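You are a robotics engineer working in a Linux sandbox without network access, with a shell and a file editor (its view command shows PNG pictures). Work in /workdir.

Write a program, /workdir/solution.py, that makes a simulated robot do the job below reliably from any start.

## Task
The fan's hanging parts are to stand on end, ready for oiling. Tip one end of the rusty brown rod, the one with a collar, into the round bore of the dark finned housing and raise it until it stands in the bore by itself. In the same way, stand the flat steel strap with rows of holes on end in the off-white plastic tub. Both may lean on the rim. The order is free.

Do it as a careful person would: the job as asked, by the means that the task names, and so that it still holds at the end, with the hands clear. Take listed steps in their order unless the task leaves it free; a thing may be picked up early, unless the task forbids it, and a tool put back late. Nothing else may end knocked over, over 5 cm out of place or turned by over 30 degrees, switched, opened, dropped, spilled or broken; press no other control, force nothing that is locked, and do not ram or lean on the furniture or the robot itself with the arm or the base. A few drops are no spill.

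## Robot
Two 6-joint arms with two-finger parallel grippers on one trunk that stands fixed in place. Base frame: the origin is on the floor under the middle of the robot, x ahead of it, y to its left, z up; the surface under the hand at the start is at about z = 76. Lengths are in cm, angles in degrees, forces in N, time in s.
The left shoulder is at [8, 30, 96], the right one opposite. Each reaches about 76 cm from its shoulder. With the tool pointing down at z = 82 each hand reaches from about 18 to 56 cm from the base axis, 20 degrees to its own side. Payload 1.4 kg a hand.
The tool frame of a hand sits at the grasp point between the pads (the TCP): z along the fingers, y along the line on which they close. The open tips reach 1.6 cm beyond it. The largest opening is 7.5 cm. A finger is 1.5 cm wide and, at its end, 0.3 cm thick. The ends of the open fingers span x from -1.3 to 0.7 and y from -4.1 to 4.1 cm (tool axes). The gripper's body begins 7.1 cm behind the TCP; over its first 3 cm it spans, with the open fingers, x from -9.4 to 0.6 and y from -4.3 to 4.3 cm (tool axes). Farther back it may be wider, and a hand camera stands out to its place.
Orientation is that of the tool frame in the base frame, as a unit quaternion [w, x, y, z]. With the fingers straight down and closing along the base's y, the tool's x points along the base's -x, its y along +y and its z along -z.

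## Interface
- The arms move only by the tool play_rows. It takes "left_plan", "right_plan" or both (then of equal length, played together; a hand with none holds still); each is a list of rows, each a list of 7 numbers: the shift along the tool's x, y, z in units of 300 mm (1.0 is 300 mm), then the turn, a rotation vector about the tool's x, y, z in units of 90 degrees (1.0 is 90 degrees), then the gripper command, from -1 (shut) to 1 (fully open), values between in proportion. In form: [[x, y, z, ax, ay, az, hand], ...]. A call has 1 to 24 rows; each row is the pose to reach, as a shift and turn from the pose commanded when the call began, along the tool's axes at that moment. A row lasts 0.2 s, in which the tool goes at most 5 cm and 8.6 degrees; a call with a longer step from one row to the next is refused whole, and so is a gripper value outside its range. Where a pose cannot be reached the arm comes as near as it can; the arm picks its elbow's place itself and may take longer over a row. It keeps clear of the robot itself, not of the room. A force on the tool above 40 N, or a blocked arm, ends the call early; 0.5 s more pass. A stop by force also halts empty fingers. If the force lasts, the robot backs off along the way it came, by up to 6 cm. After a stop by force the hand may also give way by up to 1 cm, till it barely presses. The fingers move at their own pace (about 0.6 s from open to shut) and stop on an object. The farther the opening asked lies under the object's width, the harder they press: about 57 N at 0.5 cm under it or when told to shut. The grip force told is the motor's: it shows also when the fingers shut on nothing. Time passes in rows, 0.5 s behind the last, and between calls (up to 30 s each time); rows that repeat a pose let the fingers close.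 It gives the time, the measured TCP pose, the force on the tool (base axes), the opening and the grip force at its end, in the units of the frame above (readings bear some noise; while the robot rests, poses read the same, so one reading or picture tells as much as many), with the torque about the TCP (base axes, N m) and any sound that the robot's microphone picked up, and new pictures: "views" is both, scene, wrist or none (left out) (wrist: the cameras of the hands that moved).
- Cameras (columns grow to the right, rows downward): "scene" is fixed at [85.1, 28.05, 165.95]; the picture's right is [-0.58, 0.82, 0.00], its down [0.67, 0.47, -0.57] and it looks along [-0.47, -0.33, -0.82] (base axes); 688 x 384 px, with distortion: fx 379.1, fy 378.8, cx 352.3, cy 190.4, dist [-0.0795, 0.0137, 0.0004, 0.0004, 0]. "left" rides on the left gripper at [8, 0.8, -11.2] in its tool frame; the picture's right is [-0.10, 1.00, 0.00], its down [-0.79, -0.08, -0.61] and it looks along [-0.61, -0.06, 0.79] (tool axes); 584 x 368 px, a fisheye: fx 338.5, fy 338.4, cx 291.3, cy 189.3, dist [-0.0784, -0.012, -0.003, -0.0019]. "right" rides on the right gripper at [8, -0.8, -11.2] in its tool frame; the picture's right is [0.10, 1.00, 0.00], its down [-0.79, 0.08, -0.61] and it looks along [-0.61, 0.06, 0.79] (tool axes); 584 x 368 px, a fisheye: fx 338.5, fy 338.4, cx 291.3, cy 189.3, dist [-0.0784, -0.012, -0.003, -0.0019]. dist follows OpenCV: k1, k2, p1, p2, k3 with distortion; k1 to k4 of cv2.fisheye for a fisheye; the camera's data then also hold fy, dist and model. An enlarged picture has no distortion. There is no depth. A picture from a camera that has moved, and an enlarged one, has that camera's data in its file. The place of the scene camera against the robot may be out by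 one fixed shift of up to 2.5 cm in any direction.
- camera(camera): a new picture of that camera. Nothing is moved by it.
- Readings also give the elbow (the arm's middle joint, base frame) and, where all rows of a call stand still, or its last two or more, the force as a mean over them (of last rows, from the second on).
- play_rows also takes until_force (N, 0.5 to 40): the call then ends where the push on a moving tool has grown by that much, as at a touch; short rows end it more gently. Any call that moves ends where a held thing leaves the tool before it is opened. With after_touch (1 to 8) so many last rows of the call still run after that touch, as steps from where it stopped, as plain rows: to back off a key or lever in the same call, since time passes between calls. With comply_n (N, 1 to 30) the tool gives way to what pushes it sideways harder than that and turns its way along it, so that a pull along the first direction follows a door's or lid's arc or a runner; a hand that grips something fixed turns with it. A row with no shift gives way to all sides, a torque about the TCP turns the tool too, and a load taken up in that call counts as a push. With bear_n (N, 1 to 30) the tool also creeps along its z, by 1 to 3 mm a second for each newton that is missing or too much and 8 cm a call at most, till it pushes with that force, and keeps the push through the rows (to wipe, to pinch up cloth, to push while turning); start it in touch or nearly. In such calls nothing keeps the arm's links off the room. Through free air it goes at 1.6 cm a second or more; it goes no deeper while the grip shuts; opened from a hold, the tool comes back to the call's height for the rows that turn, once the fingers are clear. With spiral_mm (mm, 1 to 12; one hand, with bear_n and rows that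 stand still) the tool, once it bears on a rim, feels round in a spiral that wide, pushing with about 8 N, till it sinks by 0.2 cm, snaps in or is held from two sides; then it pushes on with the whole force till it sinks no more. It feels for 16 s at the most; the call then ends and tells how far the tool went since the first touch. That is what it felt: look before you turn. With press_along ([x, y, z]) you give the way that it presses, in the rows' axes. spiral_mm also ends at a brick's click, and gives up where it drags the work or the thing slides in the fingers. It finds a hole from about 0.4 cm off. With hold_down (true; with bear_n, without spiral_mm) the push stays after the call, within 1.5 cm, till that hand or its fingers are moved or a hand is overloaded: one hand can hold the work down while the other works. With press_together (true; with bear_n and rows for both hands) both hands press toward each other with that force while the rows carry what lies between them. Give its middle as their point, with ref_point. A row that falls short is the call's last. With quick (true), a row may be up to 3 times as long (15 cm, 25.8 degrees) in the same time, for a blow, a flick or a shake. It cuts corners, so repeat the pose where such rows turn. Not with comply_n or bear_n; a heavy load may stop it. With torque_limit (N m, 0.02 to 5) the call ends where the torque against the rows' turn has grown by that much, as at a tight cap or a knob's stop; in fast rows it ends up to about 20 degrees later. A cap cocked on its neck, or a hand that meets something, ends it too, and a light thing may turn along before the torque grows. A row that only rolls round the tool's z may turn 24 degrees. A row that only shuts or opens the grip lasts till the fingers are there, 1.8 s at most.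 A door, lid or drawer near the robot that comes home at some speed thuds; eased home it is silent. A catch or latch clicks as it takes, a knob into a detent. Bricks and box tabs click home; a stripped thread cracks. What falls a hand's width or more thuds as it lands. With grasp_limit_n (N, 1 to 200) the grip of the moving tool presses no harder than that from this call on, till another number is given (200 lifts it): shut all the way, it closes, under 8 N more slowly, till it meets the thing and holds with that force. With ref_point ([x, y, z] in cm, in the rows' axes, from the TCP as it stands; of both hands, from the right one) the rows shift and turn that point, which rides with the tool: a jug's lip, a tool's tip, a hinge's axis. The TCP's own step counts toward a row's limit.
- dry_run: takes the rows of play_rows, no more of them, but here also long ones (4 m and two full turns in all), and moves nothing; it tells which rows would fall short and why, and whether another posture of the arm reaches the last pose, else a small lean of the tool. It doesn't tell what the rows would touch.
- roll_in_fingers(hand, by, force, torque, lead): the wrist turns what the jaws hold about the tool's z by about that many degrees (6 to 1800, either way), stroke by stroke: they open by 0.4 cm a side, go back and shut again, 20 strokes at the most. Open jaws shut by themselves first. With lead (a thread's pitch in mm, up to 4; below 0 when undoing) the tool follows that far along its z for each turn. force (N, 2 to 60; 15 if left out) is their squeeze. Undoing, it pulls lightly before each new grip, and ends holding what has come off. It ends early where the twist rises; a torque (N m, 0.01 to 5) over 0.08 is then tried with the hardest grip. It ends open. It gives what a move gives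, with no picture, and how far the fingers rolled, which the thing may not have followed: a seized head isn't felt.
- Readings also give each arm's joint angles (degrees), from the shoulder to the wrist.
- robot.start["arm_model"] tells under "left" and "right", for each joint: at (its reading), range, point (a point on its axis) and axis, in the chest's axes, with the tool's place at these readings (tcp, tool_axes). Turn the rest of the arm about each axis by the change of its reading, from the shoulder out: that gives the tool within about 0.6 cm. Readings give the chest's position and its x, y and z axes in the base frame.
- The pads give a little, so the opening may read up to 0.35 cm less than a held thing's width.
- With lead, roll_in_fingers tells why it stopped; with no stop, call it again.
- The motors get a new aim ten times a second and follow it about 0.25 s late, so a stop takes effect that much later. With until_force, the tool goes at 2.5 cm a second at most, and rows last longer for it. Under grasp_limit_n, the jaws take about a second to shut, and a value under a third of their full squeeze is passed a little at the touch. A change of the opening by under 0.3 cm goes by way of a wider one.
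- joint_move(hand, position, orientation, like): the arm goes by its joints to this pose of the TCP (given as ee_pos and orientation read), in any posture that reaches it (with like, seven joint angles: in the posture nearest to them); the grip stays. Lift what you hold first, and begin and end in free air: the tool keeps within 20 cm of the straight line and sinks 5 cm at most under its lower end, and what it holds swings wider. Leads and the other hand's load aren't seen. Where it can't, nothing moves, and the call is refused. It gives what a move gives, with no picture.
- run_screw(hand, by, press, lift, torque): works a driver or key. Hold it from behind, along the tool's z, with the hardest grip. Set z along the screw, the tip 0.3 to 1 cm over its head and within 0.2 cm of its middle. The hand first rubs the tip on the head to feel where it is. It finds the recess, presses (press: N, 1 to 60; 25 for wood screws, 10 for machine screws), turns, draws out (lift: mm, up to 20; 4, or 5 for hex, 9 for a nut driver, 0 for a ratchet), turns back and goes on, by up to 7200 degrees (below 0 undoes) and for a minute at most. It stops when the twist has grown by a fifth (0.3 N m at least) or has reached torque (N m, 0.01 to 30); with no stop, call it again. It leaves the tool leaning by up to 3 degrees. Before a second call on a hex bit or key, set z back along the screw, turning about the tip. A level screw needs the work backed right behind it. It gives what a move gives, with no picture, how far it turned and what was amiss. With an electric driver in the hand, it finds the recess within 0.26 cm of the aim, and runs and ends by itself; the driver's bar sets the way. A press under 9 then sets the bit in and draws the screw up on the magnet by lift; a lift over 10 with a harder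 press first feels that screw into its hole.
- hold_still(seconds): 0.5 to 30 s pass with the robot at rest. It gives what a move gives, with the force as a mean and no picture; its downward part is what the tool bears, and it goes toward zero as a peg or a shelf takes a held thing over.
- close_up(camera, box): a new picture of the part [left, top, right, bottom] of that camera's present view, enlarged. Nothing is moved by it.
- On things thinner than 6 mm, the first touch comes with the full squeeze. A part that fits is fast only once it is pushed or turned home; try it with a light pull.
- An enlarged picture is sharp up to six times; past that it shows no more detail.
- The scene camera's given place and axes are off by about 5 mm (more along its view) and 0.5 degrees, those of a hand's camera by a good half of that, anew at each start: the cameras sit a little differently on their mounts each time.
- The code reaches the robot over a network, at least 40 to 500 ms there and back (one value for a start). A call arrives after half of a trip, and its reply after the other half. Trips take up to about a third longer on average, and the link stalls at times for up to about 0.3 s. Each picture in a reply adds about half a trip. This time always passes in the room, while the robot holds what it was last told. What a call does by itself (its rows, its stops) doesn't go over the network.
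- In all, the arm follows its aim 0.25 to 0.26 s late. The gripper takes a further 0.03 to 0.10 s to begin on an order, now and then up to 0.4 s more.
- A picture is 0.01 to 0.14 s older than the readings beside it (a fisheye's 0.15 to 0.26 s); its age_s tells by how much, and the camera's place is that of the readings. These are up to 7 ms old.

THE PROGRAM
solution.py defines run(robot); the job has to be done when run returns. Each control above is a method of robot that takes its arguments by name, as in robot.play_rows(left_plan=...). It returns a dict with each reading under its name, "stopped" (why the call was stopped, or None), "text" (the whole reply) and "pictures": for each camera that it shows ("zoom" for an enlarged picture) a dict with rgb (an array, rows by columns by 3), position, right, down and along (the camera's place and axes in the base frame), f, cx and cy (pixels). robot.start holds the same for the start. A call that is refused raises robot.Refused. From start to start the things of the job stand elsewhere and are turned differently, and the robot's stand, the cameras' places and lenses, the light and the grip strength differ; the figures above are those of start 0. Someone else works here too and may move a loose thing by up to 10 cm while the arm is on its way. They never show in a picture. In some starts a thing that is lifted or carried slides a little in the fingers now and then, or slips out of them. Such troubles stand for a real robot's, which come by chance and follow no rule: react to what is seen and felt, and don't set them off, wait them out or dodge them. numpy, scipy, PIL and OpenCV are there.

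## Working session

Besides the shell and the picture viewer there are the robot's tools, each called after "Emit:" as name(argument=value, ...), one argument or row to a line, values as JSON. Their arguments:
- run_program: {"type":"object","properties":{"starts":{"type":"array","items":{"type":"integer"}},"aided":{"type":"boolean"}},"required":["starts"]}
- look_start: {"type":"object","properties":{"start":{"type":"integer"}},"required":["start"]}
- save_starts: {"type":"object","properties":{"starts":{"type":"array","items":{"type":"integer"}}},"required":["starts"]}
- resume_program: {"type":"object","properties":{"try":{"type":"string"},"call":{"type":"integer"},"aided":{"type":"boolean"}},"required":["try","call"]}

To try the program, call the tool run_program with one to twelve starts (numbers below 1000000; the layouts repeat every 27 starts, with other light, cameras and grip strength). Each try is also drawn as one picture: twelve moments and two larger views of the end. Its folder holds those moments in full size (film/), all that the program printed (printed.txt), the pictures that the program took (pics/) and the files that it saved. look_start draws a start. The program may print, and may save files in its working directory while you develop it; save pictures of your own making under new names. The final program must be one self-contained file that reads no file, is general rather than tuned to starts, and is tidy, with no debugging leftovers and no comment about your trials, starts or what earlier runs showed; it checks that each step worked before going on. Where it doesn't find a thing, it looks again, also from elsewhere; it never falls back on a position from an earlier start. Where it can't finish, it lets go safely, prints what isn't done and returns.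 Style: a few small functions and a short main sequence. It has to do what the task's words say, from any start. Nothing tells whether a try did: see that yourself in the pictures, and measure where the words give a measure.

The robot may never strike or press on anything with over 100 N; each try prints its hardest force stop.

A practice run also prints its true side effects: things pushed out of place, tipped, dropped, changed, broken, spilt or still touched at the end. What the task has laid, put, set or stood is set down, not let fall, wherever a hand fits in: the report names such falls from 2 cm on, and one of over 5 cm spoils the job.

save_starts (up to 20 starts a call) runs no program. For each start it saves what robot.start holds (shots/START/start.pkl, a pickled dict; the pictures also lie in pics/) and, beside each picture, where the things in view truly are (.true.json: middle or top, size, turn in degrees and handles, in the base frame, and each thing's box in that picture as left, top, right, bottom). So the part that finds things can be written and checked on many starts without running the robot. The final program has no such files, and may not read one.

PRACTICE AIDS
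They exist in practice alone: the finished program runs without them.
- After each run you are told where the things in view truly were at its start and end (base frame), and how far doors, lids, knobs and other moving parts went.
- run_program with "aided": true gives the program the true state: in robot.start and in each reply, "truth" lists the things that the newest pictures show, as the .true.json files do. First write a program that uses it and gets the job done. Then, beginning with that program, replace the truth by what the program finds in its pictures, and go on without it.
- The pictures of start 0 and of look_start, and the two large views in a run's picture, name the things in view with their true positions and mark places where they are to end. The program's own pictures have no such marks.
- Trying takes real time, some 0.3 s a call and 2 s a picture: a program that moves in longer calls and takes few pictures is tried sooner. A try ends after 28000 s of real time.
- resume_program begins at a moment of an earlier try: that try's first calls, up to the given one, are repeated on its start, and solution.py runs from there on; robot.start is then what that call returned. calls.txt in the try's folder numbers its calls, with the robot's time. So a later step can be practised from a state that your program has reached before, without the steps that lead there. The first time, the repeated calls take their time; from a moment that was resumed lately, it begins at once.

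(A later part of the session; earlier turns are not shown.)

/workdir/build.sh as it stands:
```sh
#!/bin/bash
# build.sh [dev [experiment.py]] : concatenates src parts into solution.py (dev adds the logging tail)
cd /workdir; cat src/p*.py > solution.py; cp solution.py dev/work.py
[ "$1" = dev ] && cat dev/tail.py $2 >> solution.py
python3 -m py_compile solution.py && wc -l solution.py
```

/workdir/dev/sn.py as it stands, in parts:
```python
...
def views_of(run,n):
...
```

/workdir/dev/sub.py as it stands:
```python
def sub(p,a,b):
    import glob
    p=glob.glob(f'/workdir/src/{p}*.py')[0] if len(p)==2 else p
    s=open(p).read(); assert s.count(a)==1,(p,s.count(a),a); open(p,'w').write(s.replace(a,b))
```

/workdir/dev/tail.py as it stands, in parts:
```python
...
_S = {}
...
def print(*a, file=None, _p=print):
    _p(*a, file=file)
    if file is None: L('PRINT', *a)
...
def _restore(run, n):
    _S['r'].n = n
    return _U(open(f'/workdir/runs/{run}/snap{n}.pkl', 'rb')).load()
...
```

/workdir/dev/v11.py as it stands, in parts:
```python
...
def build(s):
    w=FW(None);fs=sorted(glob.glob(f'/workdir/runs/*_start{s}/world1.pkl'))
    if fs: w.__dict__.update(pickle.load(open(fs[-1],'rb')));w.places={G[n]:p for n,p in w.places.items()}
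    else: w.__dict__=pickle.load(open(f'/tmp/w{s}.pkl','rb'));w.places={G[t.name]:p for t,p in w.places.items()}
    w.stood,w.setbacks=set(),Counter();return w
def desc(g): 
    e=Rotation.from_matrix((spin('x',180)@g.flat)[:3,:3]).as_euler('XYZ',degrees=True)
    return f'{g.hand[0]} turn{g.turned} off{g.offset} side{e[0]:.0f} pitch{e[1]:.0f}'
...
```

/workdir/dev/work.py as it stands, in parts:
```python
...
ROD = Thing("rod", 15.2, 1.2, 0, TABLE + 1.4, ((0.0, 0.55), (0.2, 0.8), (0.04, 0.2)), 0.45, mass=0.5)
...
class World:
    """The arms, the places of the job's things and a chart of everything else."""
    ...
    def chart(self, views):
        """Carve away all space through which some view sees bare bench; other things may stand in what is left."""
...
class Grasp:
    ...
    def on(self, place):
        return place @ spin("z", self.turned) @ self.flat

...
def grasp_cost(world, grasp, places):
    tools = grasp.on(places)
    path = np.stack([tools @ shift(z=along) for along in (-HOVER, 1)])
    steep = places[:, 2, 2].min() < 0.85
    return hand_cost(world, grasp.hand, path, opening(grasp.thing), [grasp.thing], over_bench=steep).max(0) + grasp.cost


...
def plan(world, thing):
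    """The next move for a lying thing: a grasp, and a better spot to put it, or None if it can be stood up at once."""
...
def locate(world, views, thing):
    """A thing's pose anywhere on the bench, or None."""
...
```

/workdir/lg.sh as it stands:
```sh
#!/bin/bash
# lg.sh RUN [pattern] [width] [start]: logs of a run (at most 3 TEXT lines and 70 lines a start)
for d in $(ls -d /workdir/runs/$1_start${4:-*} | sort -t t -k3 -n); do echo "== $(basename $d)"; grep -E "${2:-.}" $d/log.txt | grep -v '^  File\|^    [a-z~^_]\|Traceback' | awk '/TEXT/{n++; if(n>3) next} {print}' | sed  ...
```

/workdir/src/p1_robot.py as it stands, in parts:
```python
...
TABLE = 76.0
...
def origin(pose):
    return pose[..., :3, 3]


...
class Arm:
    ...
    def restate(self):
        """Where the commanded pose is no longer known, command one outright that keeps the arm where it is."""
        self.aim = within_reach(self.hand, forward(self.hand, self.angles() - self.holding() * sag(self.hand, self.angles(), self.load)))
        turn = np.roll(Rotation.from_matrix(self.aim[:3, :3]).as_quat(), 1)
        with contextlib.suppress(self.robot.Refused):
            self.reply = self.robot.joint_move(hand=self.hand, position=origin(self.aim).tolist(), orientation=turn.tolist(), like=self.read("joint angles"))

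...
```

```bash
cd /workdir; cat src/p6*.py; cat dev/tail.py dev/sn.py dev/v11.py dev/sub.py
```

```text
# ---------------------------------------------------------------- looking

LOOKOUTS = ((-5, 0), (-50, 0), (-15, -110), (5, 110), (40, 0))
PARKED = 85


def go(world, arm, tool):
    """Swing to a tool pose through free air; the other arm gets out of the way first."""
    park(world, world.arms["left" if arm.hand == "right" else "right"])
    arm.swing(route(world, arm, inverse(arm.hand, tool)[0]))


def park(world, arm):
    if np.abs(arm.angles() - lookout(arm.hand, PARKED)).max() > 10:
        arm.swing(route(world, arm, lookout(arm.hand, PARKED)))


def raise_hands(world):
    for arm in world.arms.values():
        arm.move(shift(z=10) @ arm.pose())


def locate(world, views, thing):
    """A thing's pose anywhere on the bench, or None."""
    fit, pose = find(views, thing, shift(z=thing.z), WORKSPACE, lambda points: -1.0 * (lookup(world.off_bench, points) > 14))
    found = fit > thing.least_fit
    if thing in VESSEL and fit < 0.7:
        better, fallen = find_fallen(views, thing, lambda points: (lookup(world.off_bench, points) < 14) & (world.room(points)[0] > -1))
        if better > max(0.25, found * shown(views, thing, pose[None])[0] + 0.2) and not world.in_vessel(thing, fallen):
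            found, pose = True, fallen
    if found:
        return collar_first(views, pose) if thing is ROD else pose


def survey(world, turn):
    """Look over the bench with all cameras, find the job's things and chart the rest."""
    views = []
    for arm in world.arms.values():
        for q in [lookout(arm.hand, outward + turn, roll) for outward, roll in LOOKOUTS] + [lookout(arm.hand, PARKED)]:
            if arm_room(world, arm.hand, q, OPEN, (), True)[0] > 4:
                arm.opening = 0.4
                go(world, arm, forward(arm.hand, q))
                views.append(world.snap(arm.hand))
    views += world.tiles()
    world.views, world.matches = [], []
    world.register(views, rough=True)
    world.outline_bench()
    for thing, vessel in VESSEL.items():
        for wanted in (vessel, thing) if thing not in world.stood else ():
            world.places.pop(wanted, None)
            pose = locate(world, views, wanted)
            if pose is not None:
                world.places[wanted] = pose
    world.chart(views)


def look_again(world, thing, arm=None):
    """Look for a thing near its known place with the scene camera, and the arm's. Returns how far it has moved, or None."""
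    known = world.places[thing]
    views = world.zoom_on(known, thing.half_length + 17)
    if arm:
        views.append(world.snap(arm.hand))
        world.register(views)
    if propped(thing, known):
        return 0
    fit, pose = find(views, thing, known, square(12), nearness(known, 0.006))
    moved = apart(thing, pose, known)
    if fit > thing.least_fit * (0.7 if moved < 2.5 and arm else 1):
        world.places[thing] = pose
        return moved


def look_at_load(world, arm):
    """Learn from the hand's camera how the load now sits in the fingers. Returns how far it has swung since the last look."""
    check_hold(arm)
    load, known = arm.load, arm.load.swing
    swing = known + swung(world.snap(arm.hand), load.thing, arm.reading() @ inv(load.tool) @ shift(x=-load.offset))
    load.swing = swing if swing > 5 else 0
    return abs(load.swing - known)


def standing(view, thing, place):
    """How well the view shows the thing on end in its vessel, whichever way it leans."""
    vessel = VESSEL[thing]
    leaning, tilt = grid(range(0, 360, 10), np.linspace(0, np.degrees(np.arctan2(2 * vessel.play, vessel.depth)), 12)).reshape(-1, 2).T
    return refine([view], thing, Stand(thing, leaning, leaning, tilt, tilt).pose(place, 0), vessel.depth - 1)[0]


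def check_standing(world, thing):
    """See that the thing stands in its vessel; where the scene camera leaves doubt, a hand's looks from up to three sides."""
    place, bearings, views = world.places[VESSEL[thing]], [], []
    arm = world.arms["left" if place[1, 3] > 0 else "right"]
    world.stood.discard(thing)
    while not any(standing(view, thing, place) > 0.35 for view in views + world.zoom_on(place, 22)):
        if len(bearings) == 3:
            raise Trouble(f"the {thing.name} is not seen standing in the {VESSEL[thing].name}")
        tool, bearing = vantage(world, arm, origin(place), bearings)
        bearings.append(bearing)
        arm.opening = 0.4
        go(world, arm, tool)
        views = [world.snap(arm.hand)]
        world.register(views)
    world.stood.add(thing)


# ---------------------------------------------------------------- handling

def check_hold(arm):
    if not arm.holding():
        raise Slip(f"the {arm.hand} hand does not hold the {arm.load.thing.name}")


def pick(world, arm, grasp):
    """Grip a lying thing. False if it is no longer where the grasp was planned."""
    thing = grasp.thing
    arm.opening = opening(thing)
    go(world, arm, grasp_pose(world, grasp) @ shift(z=-HOVER))
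    for height in (HOVER, HOVER / 2):
        arm.settle(grasp_pose(world, grasp) @ shift(z=-height))
        moved = look_again(world, thing, arm)
        if moved is None:
            raise Trouble(f"the {thing.name} is no longer seen")
        if moved > 2.5:
            return False
    tool, place = grasp_pose(world, grasp), world.places[thing]
    arm.settle(tool @ shift(z=-HOVER / 2))
    height = arm.sink(lambda height: tool @ shift(z=-height), HOVER / 2, place[:3, 2], -0.7 if propped(thing, place) else -6)
    if height > 1.5:
        raise Trouble(f"the fingers met something over the {thing.name}")
    arm.relax(1 - 12 / max(arm.read("contact_force")[2], 12))
    arm.grip(0)
    arm.load = replace(grasp, flat=grasp.flat @ shift(z=-height * propped(thing, place)))
    check_hold(arm)
    return True


def lift(world, arm):
    """Raise the load until all of it is clear of the bench and the vessels."""
    for _ in range(3):
        if world.room(outline(arm.load, arm.pose()), [arm.load.thing], True)[0].min() > 3.5:
            return
        arm.move(shift(z=HOVER + 1) @ arm.pose())
        look_at_load(world, arm)


def release(arm, width, back):
    arm.relax()
    arm.load = None
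    arm.grip(width)
    arm.move(arm.pose() @ shift(z=-back))


def slide(world, arm, spot):
    """Draw the load along the bench."""
    load, start = arm.load, world.places[arm.load.thing]
    level = shift(z=arm.pose()[2, 3] + 0.4 - load.on(start)[2, 3])
    for place in between(start, spot, np.linspace(0, 1, int(apart(load.thing, start, spot) / 2) + 2)):
        arm.move(level @ load.on(place))
    release(arm, opening(load.thing), HOVER)
    world.places[load.thing] = spot


def put_down(world, arm, spot):
    """Carry the load to the spot and lay it on the bench; an end that hangs low touches first and is pushed back up."""
    load, tool = arm.load, arm.load.on(spot)
    height = HOVER + load.thing.z - outline(load, tool)[:, 2].min()
    go(world, arm, shift(z=height) @ tool)
    arm.settle(shift(z=height) @ tool)
    check_hold(arm)
    height = arm.sink(lambda height: shift(z=height) @ tool, height)
    if height > 1.2:
        arm.grip(2 * load.thing.half_width - 0.1)
        arm.relax()
        arm.sink(lambda height: shift(z=height) @ tool, arm.pose()[2, 3] - tool[2, 3])
    release(arm, opening(load.thing), HOVER)
    world.places[load.thing] = spot


def hover(world, arm):
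    """Bring the load's foot over the vessel, looking until neither has moved. Returns the way in."""
    vessel, glanced = VESSEL[arm.load.thing], False
    for _ in range(5):
        cost, stand = best_stand(world, arm.load)
        if cost >= IMPOSSIBLE:
            break
        go(world, arm, stand.pose(world.places[vessel], vessel.depth + 6) @ arm.load.tool)
        moved, turned = look_again(world, vessel), look_at_load(world, arm)
        if moved is None and not glanced:
            go(world, arm, vantage(world, arm, origin(world.places[vessel]))[0])
            glanced = True
            if look_again(world, vessel, arm) is None:
                raise Trouble(f"the {vessel.name} is no longer seen")
        elif (moved or 0) < 2.5 and turned < 8:
            return stand
    raise Trouble(f"the {arm.load.thing.name} is not brought over the {vessel.name}")


def insert(world, arm):
    """Tip the load's foot into its vessel, raise it while it goes down to the floor, and let go."""
    thing, stand = arm.load.thing, hover(world, arm)
    vessel = VESSEL[thing]
    top = vessel.depth + 5

    def tool_at(height):
        return stand.pose(world.places[vessel], height) @ arm.load.tool

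    arm.settle(tool_at(top))
    check_hold(arm)
    if arm.sink(tool_at, top) > vessel.depth - 3.5:
        raise Trouble(f"the {thing.name} does not go into the {vessel.name}")
    leave_standing(world, arm)


def leave_standing(world, arm):
    check_hold(arm)
    del world.places[arm.load.thing]
    release(arm, 2 * arm.load.thing.half_width + 2.4, 12)


def set_down(world, arm):
    """Be rid of a raised load: in its vessel if it is well inside, or else on the bench."""
    tool = arm.pose()
    if world.in_vessel(arm.load.thing, tool @ inv(arm.load.tool)):
        arm.sink(lambda height: shift(z=height - 10) @ tool, 10)
        leave_standing(world, arm)
    else:
        lift(world, arm)
        put_down(world, arm, resting_place(world, arm.load))


def let_go(world, arm):
    """After trouble: set down what the hand has raised, open the fingers and draw clear."""
    for _ in range(3):
        try:
            if arm.holding() and arm.pose()[2, 3] > TABLE + 4:
                set_down(world, arm)
            elif arm.load or arm.pose()[2, 3] < TABLE + HOVER:
                release(arm, max(arm.read("gripper_width"), 5), HOVER)
            return
        except (Trouble, world.robot.Refused) as trouble:
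            print(trouble)


# ---------------------------------------------------------------- the job

def handle(world, arm, grasp, spot):
    """Take a thing to the spot, or with none into its vessel."""
    if not pick(world, arm, grasp):
        return
    if spot is not None and pinned(grasp.thing, world.places[grasp.thing]):
        return slide(world, arm, spot)
    lift(world, arm)
    if spot is None:
        insert(world, arm)
    else:
        put_down(world, arm, spot)


def stand_up(world, thing):
    """Move a lying thing about until one hand can take it to its vessel, and stand it there."""
    if VESSEL[thing] not in world.places:
        raise Trouble(f"the {VESSEL[thing].name} is not found")
    for _ in range(7):
        if thing not in world.places:
            return check_standing(world, thing)
        grasp, spot = plan(world, thing)
        arm = world.arms[grasp.hand]
        try:
            handle(world, arm, grasp, spot)
        except Trouble as trouble:
            world.setbacks[thing, grasp.hand, grasp.turned, grasp.offset] += 0.5 if isinstance(trouble, Slip) else 3
            raise
    raise Trouble(f"the {thing.name} could not be brought within reach")


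def attempt(world, step, *arguments):
    """Whether a step went through; if not, the hands let go safely."""
    try:
        step(world, *arguments)
        return True
    except (Trouble, world.robot.Refused) as trouble:
        print(trouble)
        world.patience -= 0.4 if isinstance(trouble, Slip) else 1
        for arm in world.arms.values():
            let_go(world, arm)
        return False


def run(robot):
    world, surveyed = World(robot), False
    attempt(world, raise_hands)
    turns = itertools.cycle((0, 12, -12, 6, -6))
    while world.patience > 0 and world.stood != set(VESSEL):
        for thing in [thing for thing in VESSEL if thing not in world.stood]:
            surveyed = (surveyed or attempt(world, survey, next(turns))) and attempt(world, stand_up, thing)
        if world.stood == set(VESSEL):
            surveyed = all(attempt(world, check_standing, thing) for thing in VESSEL)
    for arm in world.arms.values():
        attempt(world, park, arm)
    for thing, vessel in VESSEL.items():
        print(f"{'Done' if thing in world.stood else 'NOT done'}: the {thing.name} in the {vessel.name}.")


# ======== development only
import pickle as _pk, time as _time, traceback as _tb, warnings as _wa
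_log = open('log.txt', 'w', buffering=1)
np.set_printoptions(suppress=True, linewidth=200, precision=1)
_S = {}
def L(*a): print('%3d %5.0fs' % (_S['r'].n, _S['r'].t), *a, file=_log)
class _Rec:
    def __init__(s, robot): s.r = robot; s.start = robot.start; s.Refused = robot.Refused; s.n = 0; s.t = 0; s.aided = 'truth' in robot.start; s.truth = []
    def __getattr__(s, n):
        def f(**k):
            try: r = getattr(s.r, n)(**k)
            except s.Refused as e: L('STOPPED refused', n, e); raise
            s.n += 1; s.t = r.get('t', s.t); s.truth = (r.get('truth') or []) if r.get('pictures') else []
            if r.get('stopped'): L('STOPPED', n, r['stopped'][:70], [(r.get(h + '_gripper_width'), r.get(h + '_grasp_force')) for h in SIDE], [x for x in r['text'].split('\n') if 'thud' in x])
            else: [L('TEXT', x[:200]) for x in r['text'].split('\n') if any(w in x for w in ('short', 'sound', 'thud', 'heard'))]
            return r
        return f
_KEY = {'rod': 'down-rod', 'strap': 'strap', 'tub': 'plastic tub', 'housing': 'bore'}
def _truth(thing):
    r = _S['r']
    if not r.aided: return None
    for cam in (None, 'scene', 'left', 'right'):
        for t in r.camera(camera=cam).get('truth', []) if cam else r.truth:
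            if _KEY[thing.name] in t['name']: return t
def _ts(thing):
    t = _truth(thing)
    return '' if t is None else f"TRUE {np.array(t.get('centre', t.get('top')))} yaw {t.get('yaw')} tilt {t.get('tilt')} z {t.get('foot_top_z')}"
def _ps(p): return 'None' if p is None else f'{origin(p)} hd {heading(p):.0f} tilt {np.degrees(np.arcsin(-p[2, 0])):.0f}'
def _arm(a): return f"{a.hand[0]} w {a.read('gripper_width'):.2f} g {a.reply[a.hand + '_grasp_force']:.0f} F {np.array(a.reply[a.hand + '_contact_force'])} lag {to_twist(inv(a.aim) @ a.reading())[:3] @ a.aim[:3, :3].T}" + (f" q4 {(a.angles() - inverse(a.hand, a.aim)[0])[3]:.1f}/{sag(a.hand, a.angles(), a.load)[3]:.1f}" if a.load else '')
def _load(a): return '' if not a.load else f'| load {_ps(a.pose() @ inv(a.load.tool))} {_ts(a.load.thing)}'
def _wrap(owner, name, after=None, before=None):
    f = owner[name] if isinstance(owner, dict) else getattr(owner, name)
    def g(*a, **k):
        if before: before(*a, **k)
        t = _time.process_time(); out = f(*a, **k); _S['dt'] = _time.process_time() - t
        if after: after(out, *a, **k)
        return out
    if isinstance(owner, dict): owner[name] = g
    else: setattr(owner, name, g)
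def _gd(g):
    e = Rotation.from_matrix((spin('x', 180) @ g.flat)[:3, :3]).as_euler('XYZ', degrees=True)
    return f'{g.hand[0]} turn{g.turned} off{g.offset} side{e[0]:.0f} pitch{e[1]:.0f}'
def _after_plan(out, w, th):
    g, nx = out
    d = 'STAND' if nx is None else f"{'SLIDE' if pinned(th, w.places[th]) else 'RELAY'} -> {_ps(nx)}"
    L(f"PLAN {th.name} take {grasp_cost(w, g, w.places[th][None])[0] - g.cost:.1f} {_gd(g)} {d} ({_S['dt']:.0f}s)")
def _after_survey(out, w, *a):
    L(f"SURVEY ({_S['dt']:.0f}s) rss {__import__('resource').getrusage(0).ru_maxrss // 1000} errors", w.errors); _snap(w)
    for th, p in w.places.items(): L('   ', th.name, _ps(p), _ts(th))
    _S['k'] = _S.get('k', 0) + 1
    _pk.dump({k: v for k, v in w.__dict__.items() if k not in ('robot', 'arms', 'views', 'scene', 'places', 'stood', 'setbacks')} | {'places': {t.name: p for t, p in w.places.items()}}, open(f"world{_S['k']}.pkl", 'wb'))
def _after_fit(out, views, th, frame, bounds, step, *a, **k): _S['score'] = out[0]
_G = globals()
_wrap(_G, 'plan', _after_plan)
_wrap(_G, 'survey', _after_survey)
_wrap(_G, 'best_fit', _after_fit)
_wrap(_G, 'find', lambda out, v, th, f, b, *a: b is WORKSPACE and L(f"    find {th.name} {_S['score']:.2f}"))
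_wrap(_G, 'find_fallen', lambda out, v, th, a: L(f'    fallen {th.name} {out[0]:.2f} {_ps(out[1])}'))
_wrap(_G, 'look_again', lambda out, w, th, a=None: L(f"  look {th.name} {_S['score']:.2f} moved {out and round(out, 1)} {_ps(w.places[th])} {'matches %d' % sum(m[0] == len(w.views) - 1 for m in w.matches) if a else ''} {_ts(th)}"))
_wrap(_G, 'hover', lambda st, w, a: L(f'  HOVER face{st.facing:.0f} lean{st.leaning - st.facing:.0f} tilt{st.entry_tilt:.0f}/{st.tilt:.0f} cost {best_stand(w, a.load)[0]:.1f} {_arm(a)}'))
def _after_standing(score, x, th, p):
    L(f'  STANDING {th.name} {x.camera} {score:.2f}', _ts(th))
    if score < 0.45:
        with _wa.catch_warnings():
            _wa.simplefilter('ignore')
            _pk.dump(([(x.camera, x.picture, x.pose, np.isnan(x.colour[..., 0]), np.nanmedian(x.picture['rgb'] / x.colour, (0, 1)))], th.name, p), open(f"stand{_S['r'].n}.pkl", 'wb'))
_wrap(_G, 'standing', _after_standing)
_wrap(Arm, 'move', lambda out, a, g: _S.setdefault('tr', []).append('%.1f/%.1f/%.0f' % (a.pose()[2, 3] - TABLE, a.reading()[2, 3] - a.aim[2, 3], norm(a.read('contact_force')))))
_wrap(Arm, 'sink', lambda out, a, *r, **k: (L('  trace', *_S['tr'][-7:]), L(f'  sink -> {out:.1f} {_arm(a)} {_load(a)}')), lambda a, *r, **k: (_S.update(tr=[]), a.load and L(f'  before sink {_arm(a)} {_load(a)}')))
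_wrap(Arm, 'grip', lambda out, a, w: w < a.read('gripper_width') - 0.3 and L(f'  grip {_arm(a)}'))
_wrap(_G, 'lift', lambda out, w, a, *r: L(f'  lifted {_arm(a)} {_load(a)}'))
_wrap(_G, 'release', lambda out, a, *r: L(f"  released {_arm(a)} {_ts(_S['th'])}" if _S['th'] else '  released'), lambda a, *r: (_S.update(th=a.load and a.load.thing),))
_wrap(_G, 'swung', lambda out, v, th, g: (L(f'  swung {th.name} {out:.1f}'), _pk.dump((v.picture, v.pose, th.name, g), open(f"held{_S['r'].n}.pkl", 'wb'))))
def print(*a, file=None, _p=print):
    _p(*a, file=file)
    if file is None: L('PRINT', *a)
class _P(_pk.Pickler):
    def persistent_id(s, o):
        if isinstance(o, Thing): return ('thing', o.name.upper())
        if isinstance(o, _Rec): return ('robot', 0)
        if isinstance(o, type) and _G.get(o.__name__) is o and o.__name__ in ('View', 'Arm', 'World', 'Grasp', 'Stand'): return ('class', o.__name__)
        if isinstance(o, np.ndarray) and o.ndim == 3 and o.size > 1e5: return ('blank', o.shape)
class _U(_pk.Unpickler):
    def persistent_load(s, p): return _S['r'] if p[0] == 'robot' else np.zeros(p[1], np.uint8) if p[0] == 'blank' else _G[p[1]]
def _snap(w, *extra): _P(open(f"snap{_S['r'].n}.pkl", 'wb')).dump((w, *extra))
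def _restore(run, n):
    _S['r'].n = n
    return _U(open(f'/workdir/runs/{run}/snap{n}.pkl', 'rb')).load()
_wrap(_G, 'pick', lambda out, w, a, g: out and _snap(w, a, g))
_run = run
def run(robot):
    _S['r'] = robot = _Rec(robot)
    try:
        _run(robot)
    except Exception:
        L(_tb.format_exc())
    L('END rss %d MB' % (__import__('resource').getrusage(0).ru_maxrss / 1000))
import pickle, sys, numpy as np
sys.path.insert(0,'/workdir/dev')
import work as W
from work import *
np.set_printoptions(suppress=True, linewidth=200, precision=1)
class U(pickle.Unpickler):
    def persistent_load(s,p): return None if p[0]=='robot' else np.zeros(p[1],np.uint8) if p[0]=='blank' else getattr(W,p[1])
def snap(run,n): return U(open(f'/workdir/runs/{run}/snap{n}.pkl','rb')).load()
import json, glob, cv2
class FA:
    def __init__(s,h,q): s.hand,s.q=h,q
    def angles(s): return s.q
    def read(s,n): return 0.4
def views_of(run,n):
    "survey views of a snap with their pictures"
    w=snap(run,n)[0];js=[(f,json.load(open(f))) for f in sorted(glob.glob(f'/workdir/runs/{run}/pics/*.json'))];out=[];last=-1
    for v in w.views:
        p=v.picture
        c=[i for i,(f,j) in enumerate(js) if i>last and np.allclose(j['position'],p['position'],atol=.011) and abs(j['cx']-p['cx'])<.1 and abs(j['cy']-p['cy'])<.1 and abs(j['f']-p['f'])<.1]
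        last=c[0];p['rgb']=cv2.imread(js[last][0][:-4]+'png')[...,::-1].copy()
        arms={h:FA(h,v.q if h==v.camera else lookout(h,85)) for h in SIDE}
        x=View(v.camera,p,arms);x.pose=v.pose;out.append(x)
    return w,out
from v9 import *
import os
G={t.name:t for t in (ROD,STRAP,HOUSING,TUB)}
def build(s):
    w=FW(None);fs=sorted(glob.glob(f'/workdir/runs/*_start{s}/world1.pkl'))
    if fs: w.__dict__.update(pickle.load(open(fs[-1],'rb')));w.places={G[n]:p for n,p in w.places.items()}
    else: w.__dict__=pickle.load(open(f'/tmp/w{s}.pkl','rb'));w.places={G[t.name]:p for t,p in w.places.items()}
    w.stood,w.setbacks=set(),Counter();return w
def desc(g): 
    e=Rotation.from_matrix((spin('x',180)@g.flat)[:3,:3]).as_euler('XYZ',degrees=True)
    return f'{g.hand[0]} turn{g.turned} off{g.offset} side{e[0]:.0f} pitch{e[1]:.0f}'
if __name__=='__main__':
  for s in map(int,sys.argv[1:]):
    w=build(s)
    for th in VESSEL:
        for k in range(4):
            t=time.time()
            try: g,nx=plan(w,th);c=0
            except Trouble as e: print(s,th.name,'FAIL',e);break
            st=nx is None
            if st:
                c,nx=best_stand(w,g)
                V=w.places[VESSEL[th]];x,y,_=arm_base(g.hand)-origin(V);b=np.degrees(np.arctan2(y,x));D=VESSEL[th].depth
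                T=np.array([nx.pose(V,h)@g.tool for h in (D+5,D/2,0)]);q,sp=inverse(g.hand,T);su,sus=arm_room(w,g.hand,q,2*th.half_width+2,[th],True)
                d=f'STAND d{np.hypot(x,y):.0f} face{nx.facing-b:.0f} lean{nx.leaning-nx.facing:.0f} tilt{nx.entry_tilt:.0f}/{nx.tilt:.0f} take {grasp_cost(w,g,w.places[th][None])[0]-g.cost:.1f} sag{np.abs(sag(g.hand,q,g)).max():.1f} spare{sp.min():.1f} room{su.min():.1f}/{sus.min():.1f}'
            else: d=f"{'SLIDE' if pinned(th,w.places[th]) else 'RELAY'} {origin(w.places[th])[:2].round(0)} {heading(w.places[th]):.0f} -> {origin(nx)[:2].round(0)} {heading(nx):.0f}"
            print(s,th.name,f'{c:.1f}',desc(g),d,'%.0fs'%(time.time()-t))
            if st: del w.places[th];w.stood.add(th);break
            w.places[th]=nx
def sub(p,a,b):
    import glob
    p=glob.glob(f'/workdir/src/{p}*.py')[0] if len(p)==2 else p
    s=open(p).read(); assert s.count(a)==1,(p,s.count(a),a); open(p,'w').write(s.replace(a,b))
```

```bash
cd /workdir/dev; python3 - <<'E'
from sub import sub
sub('p5',"steep = places[:, 2, 2].min() < 0.85","steep = bool(places[:, 2, 2].min() < 0.85)")
E
cd ..; ./build.sh dev; cd dev; cat > t2.py <<'E'
from sn import *
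import time
from v11 import desc
for run,n in (('032_start3',186),('035_start13',398),('035_start13',36)):
    w,vs=views_of(run,n); w.setbacks=Counter()
    old=w.ceiling.copy()
    t=time.time()
    w.places.pop(ROD,None)
    p=locate(w,vs,ROD); print(run,n,'rod',None if p is None else (origin(p),p[:3,0].round(2),p[:3,2].round(2)),'%.0fs'%(time.time()-t))
    w.places[ROD]=p
    w.chart(vs); print('chart diff',(np.abs(old-w.ceiling)>1.5).sum())
    t=time.time()
    try:
        g,spot=plan(w,ROD); print(desc(g),spot is None or origin(spot),'take',grasp_cost(w,g,p[None])[0],'%.0fs'%(time.time()-t), origin(g.on(p)), g.on(p)[:3,2].round(2))
    except Trouble as e: print(e)
E
python3 t2.py
```

```text
1385 solution.py
032_start3 186 rod (array([49.4 , -0.65, 92.54]), array([-0., -0.,  1.]), array([-1.  ,  0.05, -0.  ])) 31s
chart diff 878
r turn180 off1 side-0 pitch12 [39.92  4.49 77.4 ] take 0.5408221561657849 5s [48.97 -0.63 93.58] [ 0.98 -0.05 -0.2 ]
035_start13 398 rod (array([ 65.91, -34.38,  79.5 ]), array([-0.93, -0.34, -0.15]), array([-0.18,  0.05,  0.98])) 29s
chart diff 920
r turn0 off-6 side18 pitch-22 [ 45.07 -16.44  77.4 ] take 8.886388090273254 7s [ 59.26 -36.28  79.07] [ 0.6  -0.19 -0.78]
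035_start13 36 rod (array([ 30.11, -11.79,  77.4 ]), array([-0.67, -0.74,  0.  ]), array([0., 0., 1.])) 11s
chart diff 613
r turn0 off3 side-0 pitch12 True take 1.6983080988870323 6s [32.14 -9.53 77.83] [-0.14 -0.15 -0.98]
```

```bash
cd /workdir/dev; cat > t3.py <<'E'
from sn import *
w,vs=views_of('035_start13',36); old=w.ceiling.copy(); w.chart(vs)
def im(c): return cv2.applyColorMap(np.uint8(np.clip((c-TABLE)*12,0,255)),cv2.COLORMAP_JET)
cv2.imwrite('/tmp/c.png',cv2.resize(np.vstack([im(old),im(w.ceiling)]),None,fx=2,fy=2,interpolation=0))
E
python3 t3.py; cd ..; grep -n "" runs/035_start13/calls.txt | sed -n '355,375p'; grep -n "" runs/032_start3/calls.txt | sed -n '143,155p'; cat dev/e1.py
```

```text
355:355 791.6 s camera
356:356 794.1 s play_rows
357:357 794.3 s camera
358:358 800.1 s play_rows
359:359 802.3 s play_rows
360:360 803.2 s joint_move
361:361 804.1 s play_rows
362:362 806.5 s play_rows
363:363 808.4 s play_rows
364:364 808.7 s camera
365:365 814.2 s play_rows
366:366 814.4 s camera
367:367 818.2 s play_rows
368:368 818.4 s camera
369:369 823.1 s play_rows
370:370 823.3 s camera
371:371 828.9 s play_rows
372:372 833.6 s play_rows
373:373 835.5 s play_rows
374:374 835.8 s camera
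375:375 840.4 s play_rows
143:143 266.4 s play_rows
144:144 269.5 s play_rows
145:145 270.3 s joint_move
146:146 271.1 s play_rows
147:147 273.5 s play_rows
148:148 275.3 s play_rows
149:149 275.4 s camera
150:150 280.8 s play_rows
151:151 281.8 s play_rows
152:152 281.9 s camera
153:153 285.5 s play_rows
154:154 285.6 s camera
155:155 290.4 s play_rows
Arm.unstrained = lambda self, poses: poses
def _run(robot):
    w, a, g = _restore('027_start4', 146)
    a.reply = robot.hold_still(seconds=0.5)
    a.restate()
    home = shift(z=7) @ a.aim
    L('map home', inverse(a.hand, home)[0])
    def js(): j = a.read('joint angles'); return '%.1f,%.1f,%.1f|%.1f' % (j[1], j[3], j[4], a.angles()[3])
    for dq in ([0] * 6, [0, 0, 0, 8, 0, 0], [0, 0, 0, 16, 0, 0], [0, -5, 10, -5, 0, 0], [0, 0, 0, 0, 7, 15], [0] * 6):
        p = forward(a.hand, inverse(a.hand, home)[0] + dq); out = []
        for k in range(7):
            try: a.play([p]); out.append(js())
            except Trouble: out.append('BLOCKED')
            _time.sleep(0.03 * k)
        L('map', dq, *out)
        out = []
        for k in range(3):
            a.reply = robot.hold_still(seconds=0.5 + 0.07 * k); out.append(js())
        L('map hold', *out)
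```

View /tmp/c.png

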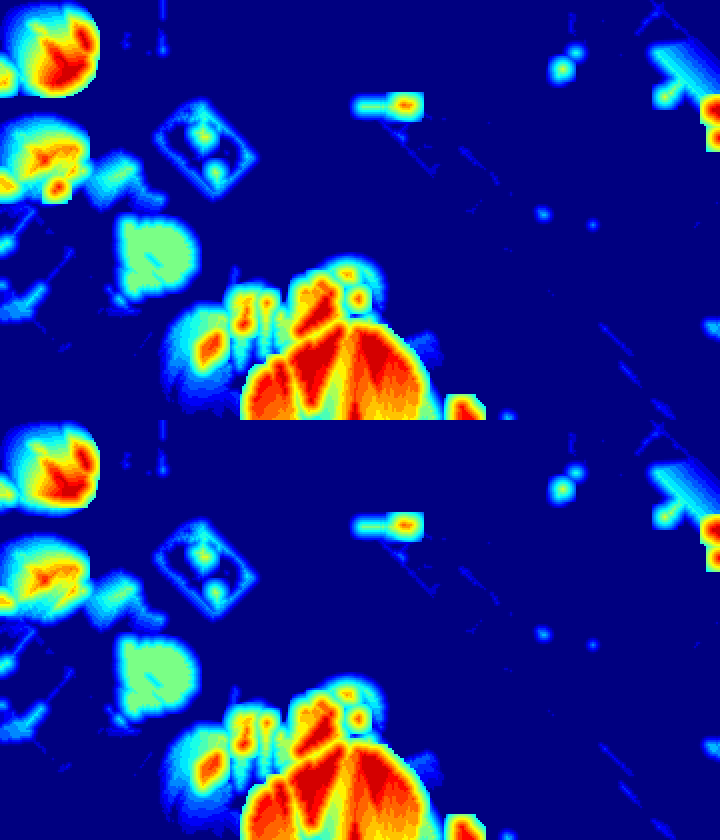

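```bash
cd /workdir; ls runs/035_start13/*.pkl runs/032_start3/*.pkl | grep snap; ./lg.sh 035 . 200 13 | tail -20; grep -n "" runs/035_start13/log.txt | tail -32 | cut -c1-220; echo; tail -25 runs/032_start3/log.txt | cut -c1-220
```

```text
runs/032_start3/snap140.pkl
runs/032_start3/snap186.pkl
runs/032_start3/snap236.pkl
runs/032_start3/snap285.pkl
runs/032_start3/snap333.pkl
runs/032_start3/snap38.pkl
runs/032_start3/snap58.pkl
runs/032_start3/snap86.pkl
runs/035_start13/snap100.pkl
runs/035_start13/snap143.pkl
runs/035_start13/snap163.pkl
runs/035_start13/snap205.pkl
runs/035_start13/snap225.pkl
runs/035_start13/snap275.pkl
runs/035_start13/snap327.pkl
runs/035_start13/snap351.pkl
runs/035_start13/snap36.pkl
runs/035_start13/snap398.pkl
runs/035_start13/snap445.pkl
runs/035_start13/snap489.pkl
runs/035_start13/snap537.pkl
runs/035_start13/snap55.pkl
runs/035_start13/snap581.pkl
runs/035_start13/snap628.pkl
runs/035_start13/snap675.pkl
runs/035_start13/snap719.pkl
runs/035_start13/snap767.pkl
runs/035_start13/snap811.pkl
runs/035_start13/snap858.pkl
205 find strap 0.77
205 find tub 0.84
205 find rod 0.84
205 find housing 0.81
205 SURVEY (46s) rss 430 errors {'left': array([0.1, -0.3, 0.2, -1.1, -1. , 1. ]), 'right': array([-0.9, -0.3, 1.5, -1.1, 1.9, -3.2])}
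205 strap [45.3 -13.9 76.4] hd -81 tilt -0 TRUE [45.3 -13.7 76.2] yaw 10.0 tilt 0 z [76.0, 76.4]
205 tub [14.2 -50.7 84.7] hd 0 tilt -0 TRUE [14.1 -50.9 80.3] yaw 86.0 tilt 0 z [76.0, 84.7]
205 rod [29.7 -11.4 77.4] hd -133 tilt -0 TRUE [29.6 -11.3 77.3] yaw 47.0 tilt 30 z [74.9, 79.7]
205 housing [58.9 -49.8 89.5] hd 0 tilt -0 TRUE [59. -49.9 75.9] yaw 45.0 tilt None z None
205 PLAN strap take 0.1 r turn180 off4.7 side-0 pitch30 STAND (1s)
210 look strap 0.80 moved 0.1 [45.4 -13.9 76.4] hd -81 tilt -0 matches 270 TRUE [45.3 -13.7 76.2] yaw 10.0 tilt 0 z [76.0, 76.4]
213 look strap 0.79 moved 0.1 [45.4 -14. 76.4] hd -81 tilt -0 matches 267 TRUE [45.3 -13.7 76.2] yaw 10.0 tilt 0 z [76.0, 76.4]
223 trace 2.6/0.5/4 2.1/0.5/5 1.6/0.4/3 1.4/0.7/5 1.4/1.1/6 1.4/1.5/9 1.4/1.9/10
223 sink -> -0.8 r w 6.92 g 0 F [0.5 -5.7 7.9] lag [0.9 -0.7 1.9] 
225 grip r w 4.35 g 50 F [-1.4 -2.3 8.1] lag [0.9 -0.1 1.9]
227 swung strap -5.0
229 swung strap -4.1
229 lifted r w 4.35 g 51 F [0.2 -0.8 -2.9] lag [-0.2 -0.4 -1.2] q4 -0.4/-0.4 | load [44.3 -13.3 90.5] hd 100 tilt 1 TRUE [44.3 -13.3 90.7] yaw 11.0 tilt 4 z [90.2, 91.3]
232 look tub 0.80 moved 0.1 [14.1 -50.8 84.7] hd 0 tilt -0 TRUE [14.1 -50.9 80.3] yaw 86.0 tilt 0 z [76.0, 84.7]
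233 swung strap 4.7
224:779  2062s   STANDING rod right 0.10 TRUE [ 65.7 -34.2  79.7] yaw 21.0 tilt 31 z [75.3, 84.1]
225:779  2062s   STANDING rod scene 0.24 TRUE [ 65.7 -34.2  79.7] yaw 21.0 tilt 31 z [75.3, 84.1]
226:779  2062s PRINT the rod is not seen standing in the housing
227:811  2132s     find rod 0.17
228:811  2132s     find housing 0.80
229:811  2132s SURVEY (34s) rss 454 errors {'left': array([-0.1, -0.3,  0.4, -1.3, -0.9,  1. ]), 'right': array([-1.1, -0.4,  1.5, -1.1,  2. , -3.1])}
230:811  2132s     tub [ 14.1 -50.8  84.7] hd 0 tilt -0 TRUE [ 14.6 -50.6  80.3] yaw 84.0 tilt 0 z [76.0, 84.7]
231:811  2132s     housing [ 58.8 -49.9  89.5] hd 0 tilt -0 TRUE [ 59.  -49.9  75.9] yaw 45.0 tilt None z None
232:812  2132s   STANDING rod scene 0.28 TRUE [ 65.7 -34.2  79.7] yaw 21.0 tilt 31 z [75.3, 84.1]
233:815  2166s   STANDING rod right 0.09 TRUE [ 65.7 -34.2  79.7] yaw 21.0 tilt 31 z [75.3, 84.1]
234:815  2166s   STANDING rod scene 0.27 TRUE [ 65.7 -34.2  79.7] yaw 21.0 tilt 31 z [75.3, 84.1]
235:819  2177s   STANDING rod right 0.13 TRUE [ 65.7 -34.2  79.7] yaw 21.0 tilt 31 z [75.3, 84.1]
236:819  2177s   STANDING rod scene 0.24 TRUE [ 65.7 -34.2  79.7] yaw 21.0 tilt 31 z [75.3, 84.1]
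237:823  2188s   STANDING rod right 0.11 TRUE [ 65.7 -34.2  79.7] yaw 21.0 tilt 31 z [75.3, 84.1]
238:823  2188s   STANDING rod scene 0.25 TRUE [ 65.7 -34.2  79.7] yaw 21.0 tilt 31 z [75.3, 84.1]
239:823  2188s PRINT the rod is not seen standing in the housing
240:858  2268s     find rod 0.30
241:858  2268s     find housing 0.79
242:858  2268s SURVEY (44s) rss 454 errors {'left': array([-0.1, -0.3,  0.5, -1.4, -0.8,  1. ]), 'right': array([-1.1, -0.6,  1.9, -1.2,  1.8, -3.2])}
243:858  2268s     tub [ 14.1 -50.8  84.7] hd 0 tilt -0 TRUE [ 14.6 -50.6  80.3] yaw 84.0 tilt 0 z [76.0, 84.7]
244:858  2268s     housing [ 58.6 -49.8  89.5] hd 0 tilt -0 TRUE [ 59.  -49.9  75.9] yaw 45.0 tilt None z None
245:859  2268s   STANDING rod scene 0.26 TRUE [ 65.7 -34.2  79.7] yaw 21.0 tilt 31 z [75.3, 84.1]
246:862  2306s   STANDING rod right 0.10 TRUE [ 65.7 -34.2  79.7] yaw 21.0 tilt 31 z [75.3, 84.1]
247:862  2306s   STANDING rod scene 0.24 TRUE [ 65.7 -34.2  79.7] yaw 21.0 tilt 31 z [75.3, 84.1]
248:866  2323s   STANDING rod right 0.10 TRUE [ 65.7 -34.2  79.7] yaw 21.0 tilt 31 z [75.3, 84.1]
249:866  2323s   STANDING rod scene 0.24 TRUE [ 65.7 -34.2  79.7] yaw 21.0 tilt 31 z [75.3, 84.1]
250:870  2339s   STANDING rod right 0.11 TRUE [ 65.7 -34.2  79.7] yaw 21.0 tilt 31 z [75.3, 84.1]
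251:870  2339s   STANDING rod scene 0.24 TRUE [ 65.7 -34.2  79.7] yaw 21.0 tilt 31 z [75.3, 84.1]
252:870  2339s PRINT the rod is not seen standing in the housing
253:872  2355s PRINT Done: the strap in the tub.
254:872  2355s PRINT NOT done: the rod in the housing.
255:872  2355s END rss 454 MB

285   625s     housing [51.6 58.3 89.5] hd 0 tilt -0 TRUE [49.9 59.  75.9] yaw 135.0 tilt None z None
286   625s   STANDING rod scene 0.06 TRUE [48.5  0.1 91.2] yaw 142.0 tilt 90 z [76.0, 106.3]
289   657s   STANDING rod left 0.15 TRUE [48.5  0.1 91.2] yaw 142.0 tilt 90 z [76.0, 106.3]
289   657s   STANDING rod scene 0.00 TRUE [48.5  0.1 91.2] yaw 142.0 tilt 90 z [76.0, 106.3]
293   670s   STANDING rod left 0.07 TRUE [48.5  0.1 91.2] yaw 142.0 tilt 90 z [76.0, 106.3]
293   670s   STANDING rod scene 0.23 TRUE [48.5  0.1 91.2] yaw 142.0 tilt 90 z [76.0, 106.3]
297   682s   STANDING rod left 0.13 TRUE [48.5  0.1 91.2] yaw 142.0 tilt 90 z [76.0, 106.3]
297   682s   STANDING rod scene 0.07 TRUE [48.5  0.1 91.2] yaw 142.0 tilt 90 z [76.0, 106.3]
297   682s PRINT the rod is not seen standing in the housing
333   756s     find rod -0.00
333   756s     find housing 0.80
333   756s SURVEY (41s) rss 437 errors {'left': array([-1.4,  0.3, -0. , -3.2,  0.4, -0.9]), 'right': array([-0.2,  0.6, -0.5,  0.1, -1.6,  2.2])}
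333   756s     tub [52.8 17.  84.7] hd 0 tilt -0 TRUE [53.  18.  80.3] yaw -135.0 tilt 0 z [76.0, 84.7]
333   756s     housing [51.6 58.2 89.5] hd 0 tilt -0 TRUE [49.9 59.  75.9] yaw 135.0 tilt None z None
334   756s   STANDING rod scene 0.07 TRUE [48.5  0.1 91.2] yaw 142.0 tilt 90 z [76.0, 106.3]
337   792s   STANDING rod left 0.17 TRUE [48.5  0.1 91.2] yaw 142.0 tilt 90 z [76.0, 106.3]
337   792s   STANDING rod scene 0.00 TRUE [48.5  0.1 91.2] yaw 142.0 tilt 90 z [76.0, 106.3]
341   805s   STANDING rod left 0.08 TRUE [48.5  0.1 91.2] yaw 142.0 tilt 90 z [76.0, 106.3]
341   805s   STANDING rod scene 0.25 TRUE [48.5  0.1 91.2] yaw 142.0 tilt 90 z [76.0, 106.3]
345   821s   STANDING rod left 0.12 TRUE [48.5  0.1 91.2] yaw 142.0 tilt 90 z [76.0, 106.3]
345   821s   STANDING rod scene 0.00 TRUE [48.5  0.1 91.2] yaw 142.0 tilt 90 z [76.0, 106.3]
345   821s PRINT the rod is not seen standing in the housing
346   834s PRINT Done: the strap in the tub.
346   834s PRINT NOT done: the rod in the housing.
346   834s END rss 437 MB
```

```bash
cd /workdir; cat > dev/mkres.sh <<'E'
#!/bin/bash
# mkres.sh RUN SNAP CALL : build a solution that resumes the main loop from a snapshot
cat > /workdir/dev/e1.py <<F
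def _init(self, robot):
    w = _restore('$1', $2)[0]; _S['r'].n = $3
    self.__dict__.update(w.__dict__); self.setbacks, self.patience = Counter(), 7.0
    reply = robot.hold_still(seconds=0.5)
    for a in self.arms.values():
        a.reply, a.load = reply, None
        a.restate()
World.__init__ = _init
raise_hands = lambda w: None
F
cd /workdir; ./build.sh dev dev/e1.py
E
chmod +x dev/mkres.sh; dev/mkres.sh 032_start3 186 186
```

```text
1394 solution.py
```

Emit:
resume_program(
  try="032_start3",
  call=186,
  aided=true,
)

```text
start 3: the program ran to its end; ended at 416 s after 39 calls; force stops 0; side effects: none; picture: runs/036_start3/film.png
truly, at the start (base frame, cm): short rusty down-rod middle [35.2, 11.1, 77.5], turned -36.0 degrees; bore of the finned housing top [49.9, 59.0, 75.9], turned 135.0 degrees; slotted strap middle [15.1, 49.1, 76.2], turned 117.0 degrees; plastic tub middle [51.6, 18.1, 80.3], turned -134.0 degrees; parts tray middle [38.9, 31.8, 77.2], turned 135.0 degrees; slot insulating paper middle [53.9, 45.1, 76.0]; leather wallet middle [63.0, 40.0, 77.4], turned 121.0 degrees; finned motor housing middle [51.4, 60.6, 82.7], turned 135.0 degrees; thin screwdriver middle [31.5, 63.4, 76.6], turned -98.0 degrees; oil can middle [77.5, -13.1, 85.3], turned 155.0 degrees; burnt fan stator middle [79.9, 34.6, 83.7], turned 155.0 degrees; burnt fan bottom cover middle [79.9, 34.6, 77.8], turned 155.0 degrees; hexagonal pot middle [26.7, 71.3, 78.0], turned 141.0 degrees
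truly, at the end (base frame, cm): short rusty down-rod middle [48.6, -0.2, 91.2], turned 141.0 degrees; bore of the finned housing top [49.9, 59.0, 75.9], turned 135.0 degrees; slotted strap middle [57.1, 17.1, 83.4], turned 77.0 degrees; plastic tub middle [53.1, 18.0, 80.3], turned -135.0 degrees; grey fan top cover middle [2.5, 69.3, 83.3], turned 175.0 degrees; grey fan stator middle [2.5, 69.3, 85.3], turned 175.0 degrees; grey fan bottom cover middle [2.5, 69.3, 79.4], turned 175.0 degrees; combination pliers middle [13.2, 71.7, 76.7], turned -99.0 degrees; notebook middle [2.2, 74.2, 76.8], turned 95.0 degrees; combination pliers handle middle [15.0, 72.6, 76.7], turned to 0.0 degrees (shut 0.0, open 32.0); hexagonal pot middle [26.7, 71.3, 78.0], turned 141.0 degrees; short screwdriver middle [19.3, 76.1, 77.0], turned -83.0 degrees; thin screwdriver middle [31.5, 63.4, 76.6], turned -98.0 degrees; pin punch middle [11.3, 82.0, 76.4], turned -92.0 degrees; steel scale pan middle [-2.5, 88.8, 81.6], turned 135.0 degrees
truly, parts that move: combination pliers handle turns from 0 (shut) to 32 (open) degrees: 0 at the start, 0 to 0 on the way, 0 at the end
```

```bash
cd /workdir; cat runs/036_start3/log.txt | cut -c1-220
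```

```text
225   415s     find housing 0.84
225   415s     find rod -0.00
225   415s     fallen rod 0.59 [49.4 -1.  91.5] hd 18 tilt 90
225   415s SURVEY (63s) rss 451 errors {'left': array([-1.2,  0.1,  0. , -3.1,  0.3, -1. ]), 'right': array([-0.3,  0.7, -0.7,  0.2, -1.6,  2.4])}
225   415s     tub [52.8 17.  84.7] hd 0 tilt -0 TRUE [53.1 18.  80.3] yaw -135.0 tilt 0 z [76.0, 84.7]
225   415s     housing [51.6 58.3 89.5] hd 0 tilt -0 TRUE [49.9 59.  75.9] yaw 135.0 tilt None z None
225   415s     rod [49.4 -1.  91.5] hd 18 tilt 90 TRUE [48.6 -0.2 91.2] yaw 141.0 tilt 90 z [76.0, 106.3]
225   415s Traceback (most recent call last):
  File "solution.py", line 1382, in run
    _run(robot)
    ~~~~^^^^^^^
  File "solution.py", line 1280, in run
    surveyed = (surveyed or attempt(world, survey, next(turns))) and attempt(world, stand_up, thing)
                            ~~~~~~~^^^^^^^^^^^^^^^^^^^^^^^^^^^^
  File "solution.py", line 1264, in attempt
    step(world, *arguments)
    ~~~~^^^^^^^^^^^^^^^^^^^
  File "solution.py", line 1324, in g
    if after: after(out, *a, **k)
              ~~~~~^^^^^^^^^^^^^^
  File "solution.py", line 1339, in _after_survey
    _pk.dump({k: v for k, v in w.__dict__.items() if k not in ('robot', 'arms', 'views', 'scene', 'places', 'stood', 'setbacks')} | {'places': {t.name: p for t, p in w.places.items()}}, open(f"world{_S['k']}.pkl", 'wb'))
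    ~~~~~~~~^^^^^^^^^^^^^^^^^^^^^^^^^^^^^^^^^^^^^^^^^^^^^^^^^^^^^^^^^^^^^^^^^^^^^^^^^^^^^^^^^^^^^^^^^^^^^^^^^^^^^^^^^^^^^^^^^^^^^^^^^^^^^^^^^^^^^^^^^^^^^^^^^^^^^^^^^^^^^^^^^^^^^^^^^^^^^^^^^^^^^^^^^^^^^^^^^^^^^^^^^^^^^^^^
_pickle.PicklingError: Can't pickle <class '<run_path>.Thing'>: import of module '<run_path>' failed

225   415s END rss 451 MB
```

```bash
cd /workdir; sed -i "s/if k not in ('robot', 'arms', 'views', 'scene', 'places', 'stood', 'setbacks')}/if k in ('errors', 'ceiling', 'off_bench', 'free')}/" dev/tail.py; dev/mkres.sh 032_start3 186 186
```

```text
1394 solution.py
```

Emit:
resume_program(
  try="032_start3",
  call=186,
  aided=true,
)

```text
start 3: the program ran to its end; ended at 535 s after 96 calls; force stops 0; side effects: none; picture: runs/037_start3/film.png
truly, at the start (base frame, cm): short rusty down-rod middle [35.2, 11.1, 77.5], turned -36.0 degrees; bore of the finned housing top [49.9, 59.0, 75.9], turned 135.0 degrees; slotted strap middle [15.1, 49.1, 76.2], turned 117.0 degrees; plastic tub middle [51.6, 18.1, 80.3], turned -134.0 degrees; parts tray middle [38.9, 31.8, 77.2], turned 135.0 degrees; slot insulating paper middle [53.9, 45.1, 76.0]; leather wallet middle [63.0, 40.0, 77.4], turned 121.0 degrees; finned motor housing middle [51.4, 60.6, 82.7], turned 135.0 degrees; thin screwdriver middle [31.5, 63.4, 76.6], turned -98.0 degrees; oil can middle [77.5, -13.1, 85.3], turned 155.0 degrees; burnt fan stator middle [79.9, 34.6, 83.7], turned 155.0 degrees; burnt fan bottom cover middle [79.9, 34.6, 77.8], turned 155.0 degrees; hexagonal pot middle [26.7, 71.3, 78.0], turned 141.0 degrees
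truly, at the end (base frame, cm): short rusty down-rod middle [46.8, 62.0, 91.2], turned 129.0 degrees; slotted strap middle [57.1, 17.1, 83.4], turned 77.0 degrees; plastic tub middle [53.1, 18.0, 80.3], turned -135.0 degrees; grey fan top cover middle [2.5, 69.3, 83.3], turned 175.0 degrees; grey fan stator middle [2.5, 69.3, 85.3], turned 175.0 degrees; grey fan bottom cover middle [2.5, 69.3, 79.4], turned 175.0 degrees; combination pliers middle [13.2, 71.7, 76.7], turned -99.0 degrees; notebook middle [2.2, 74.2, 76.8], turned 95.0 degrees; combination pliers handle middle [15.0, 72.6, 76.7], turned to 0.0 degrees (shut 0.0, open 32.0); short screwdriver middle [19.3, 76.1, 77.0], turned -83.0 degrees; thin screwdriver middle [31.5, 63.4, 76.6], turned -98.0 degrees; pin punch middle [11.3, 82.0, 76.4], turned -92.0 degrees; steel scale pan middle [-2.5, 88.8, 81.6], turned 135.0 degrees
truly, parts that move: combination pliers handle turns from 0 (shut) to 32 (open) degrees: 0 at the start, 0 to 0 on the way, 0 at the end
Done: the strap in the tub.
Done: the rod in the housing.
```

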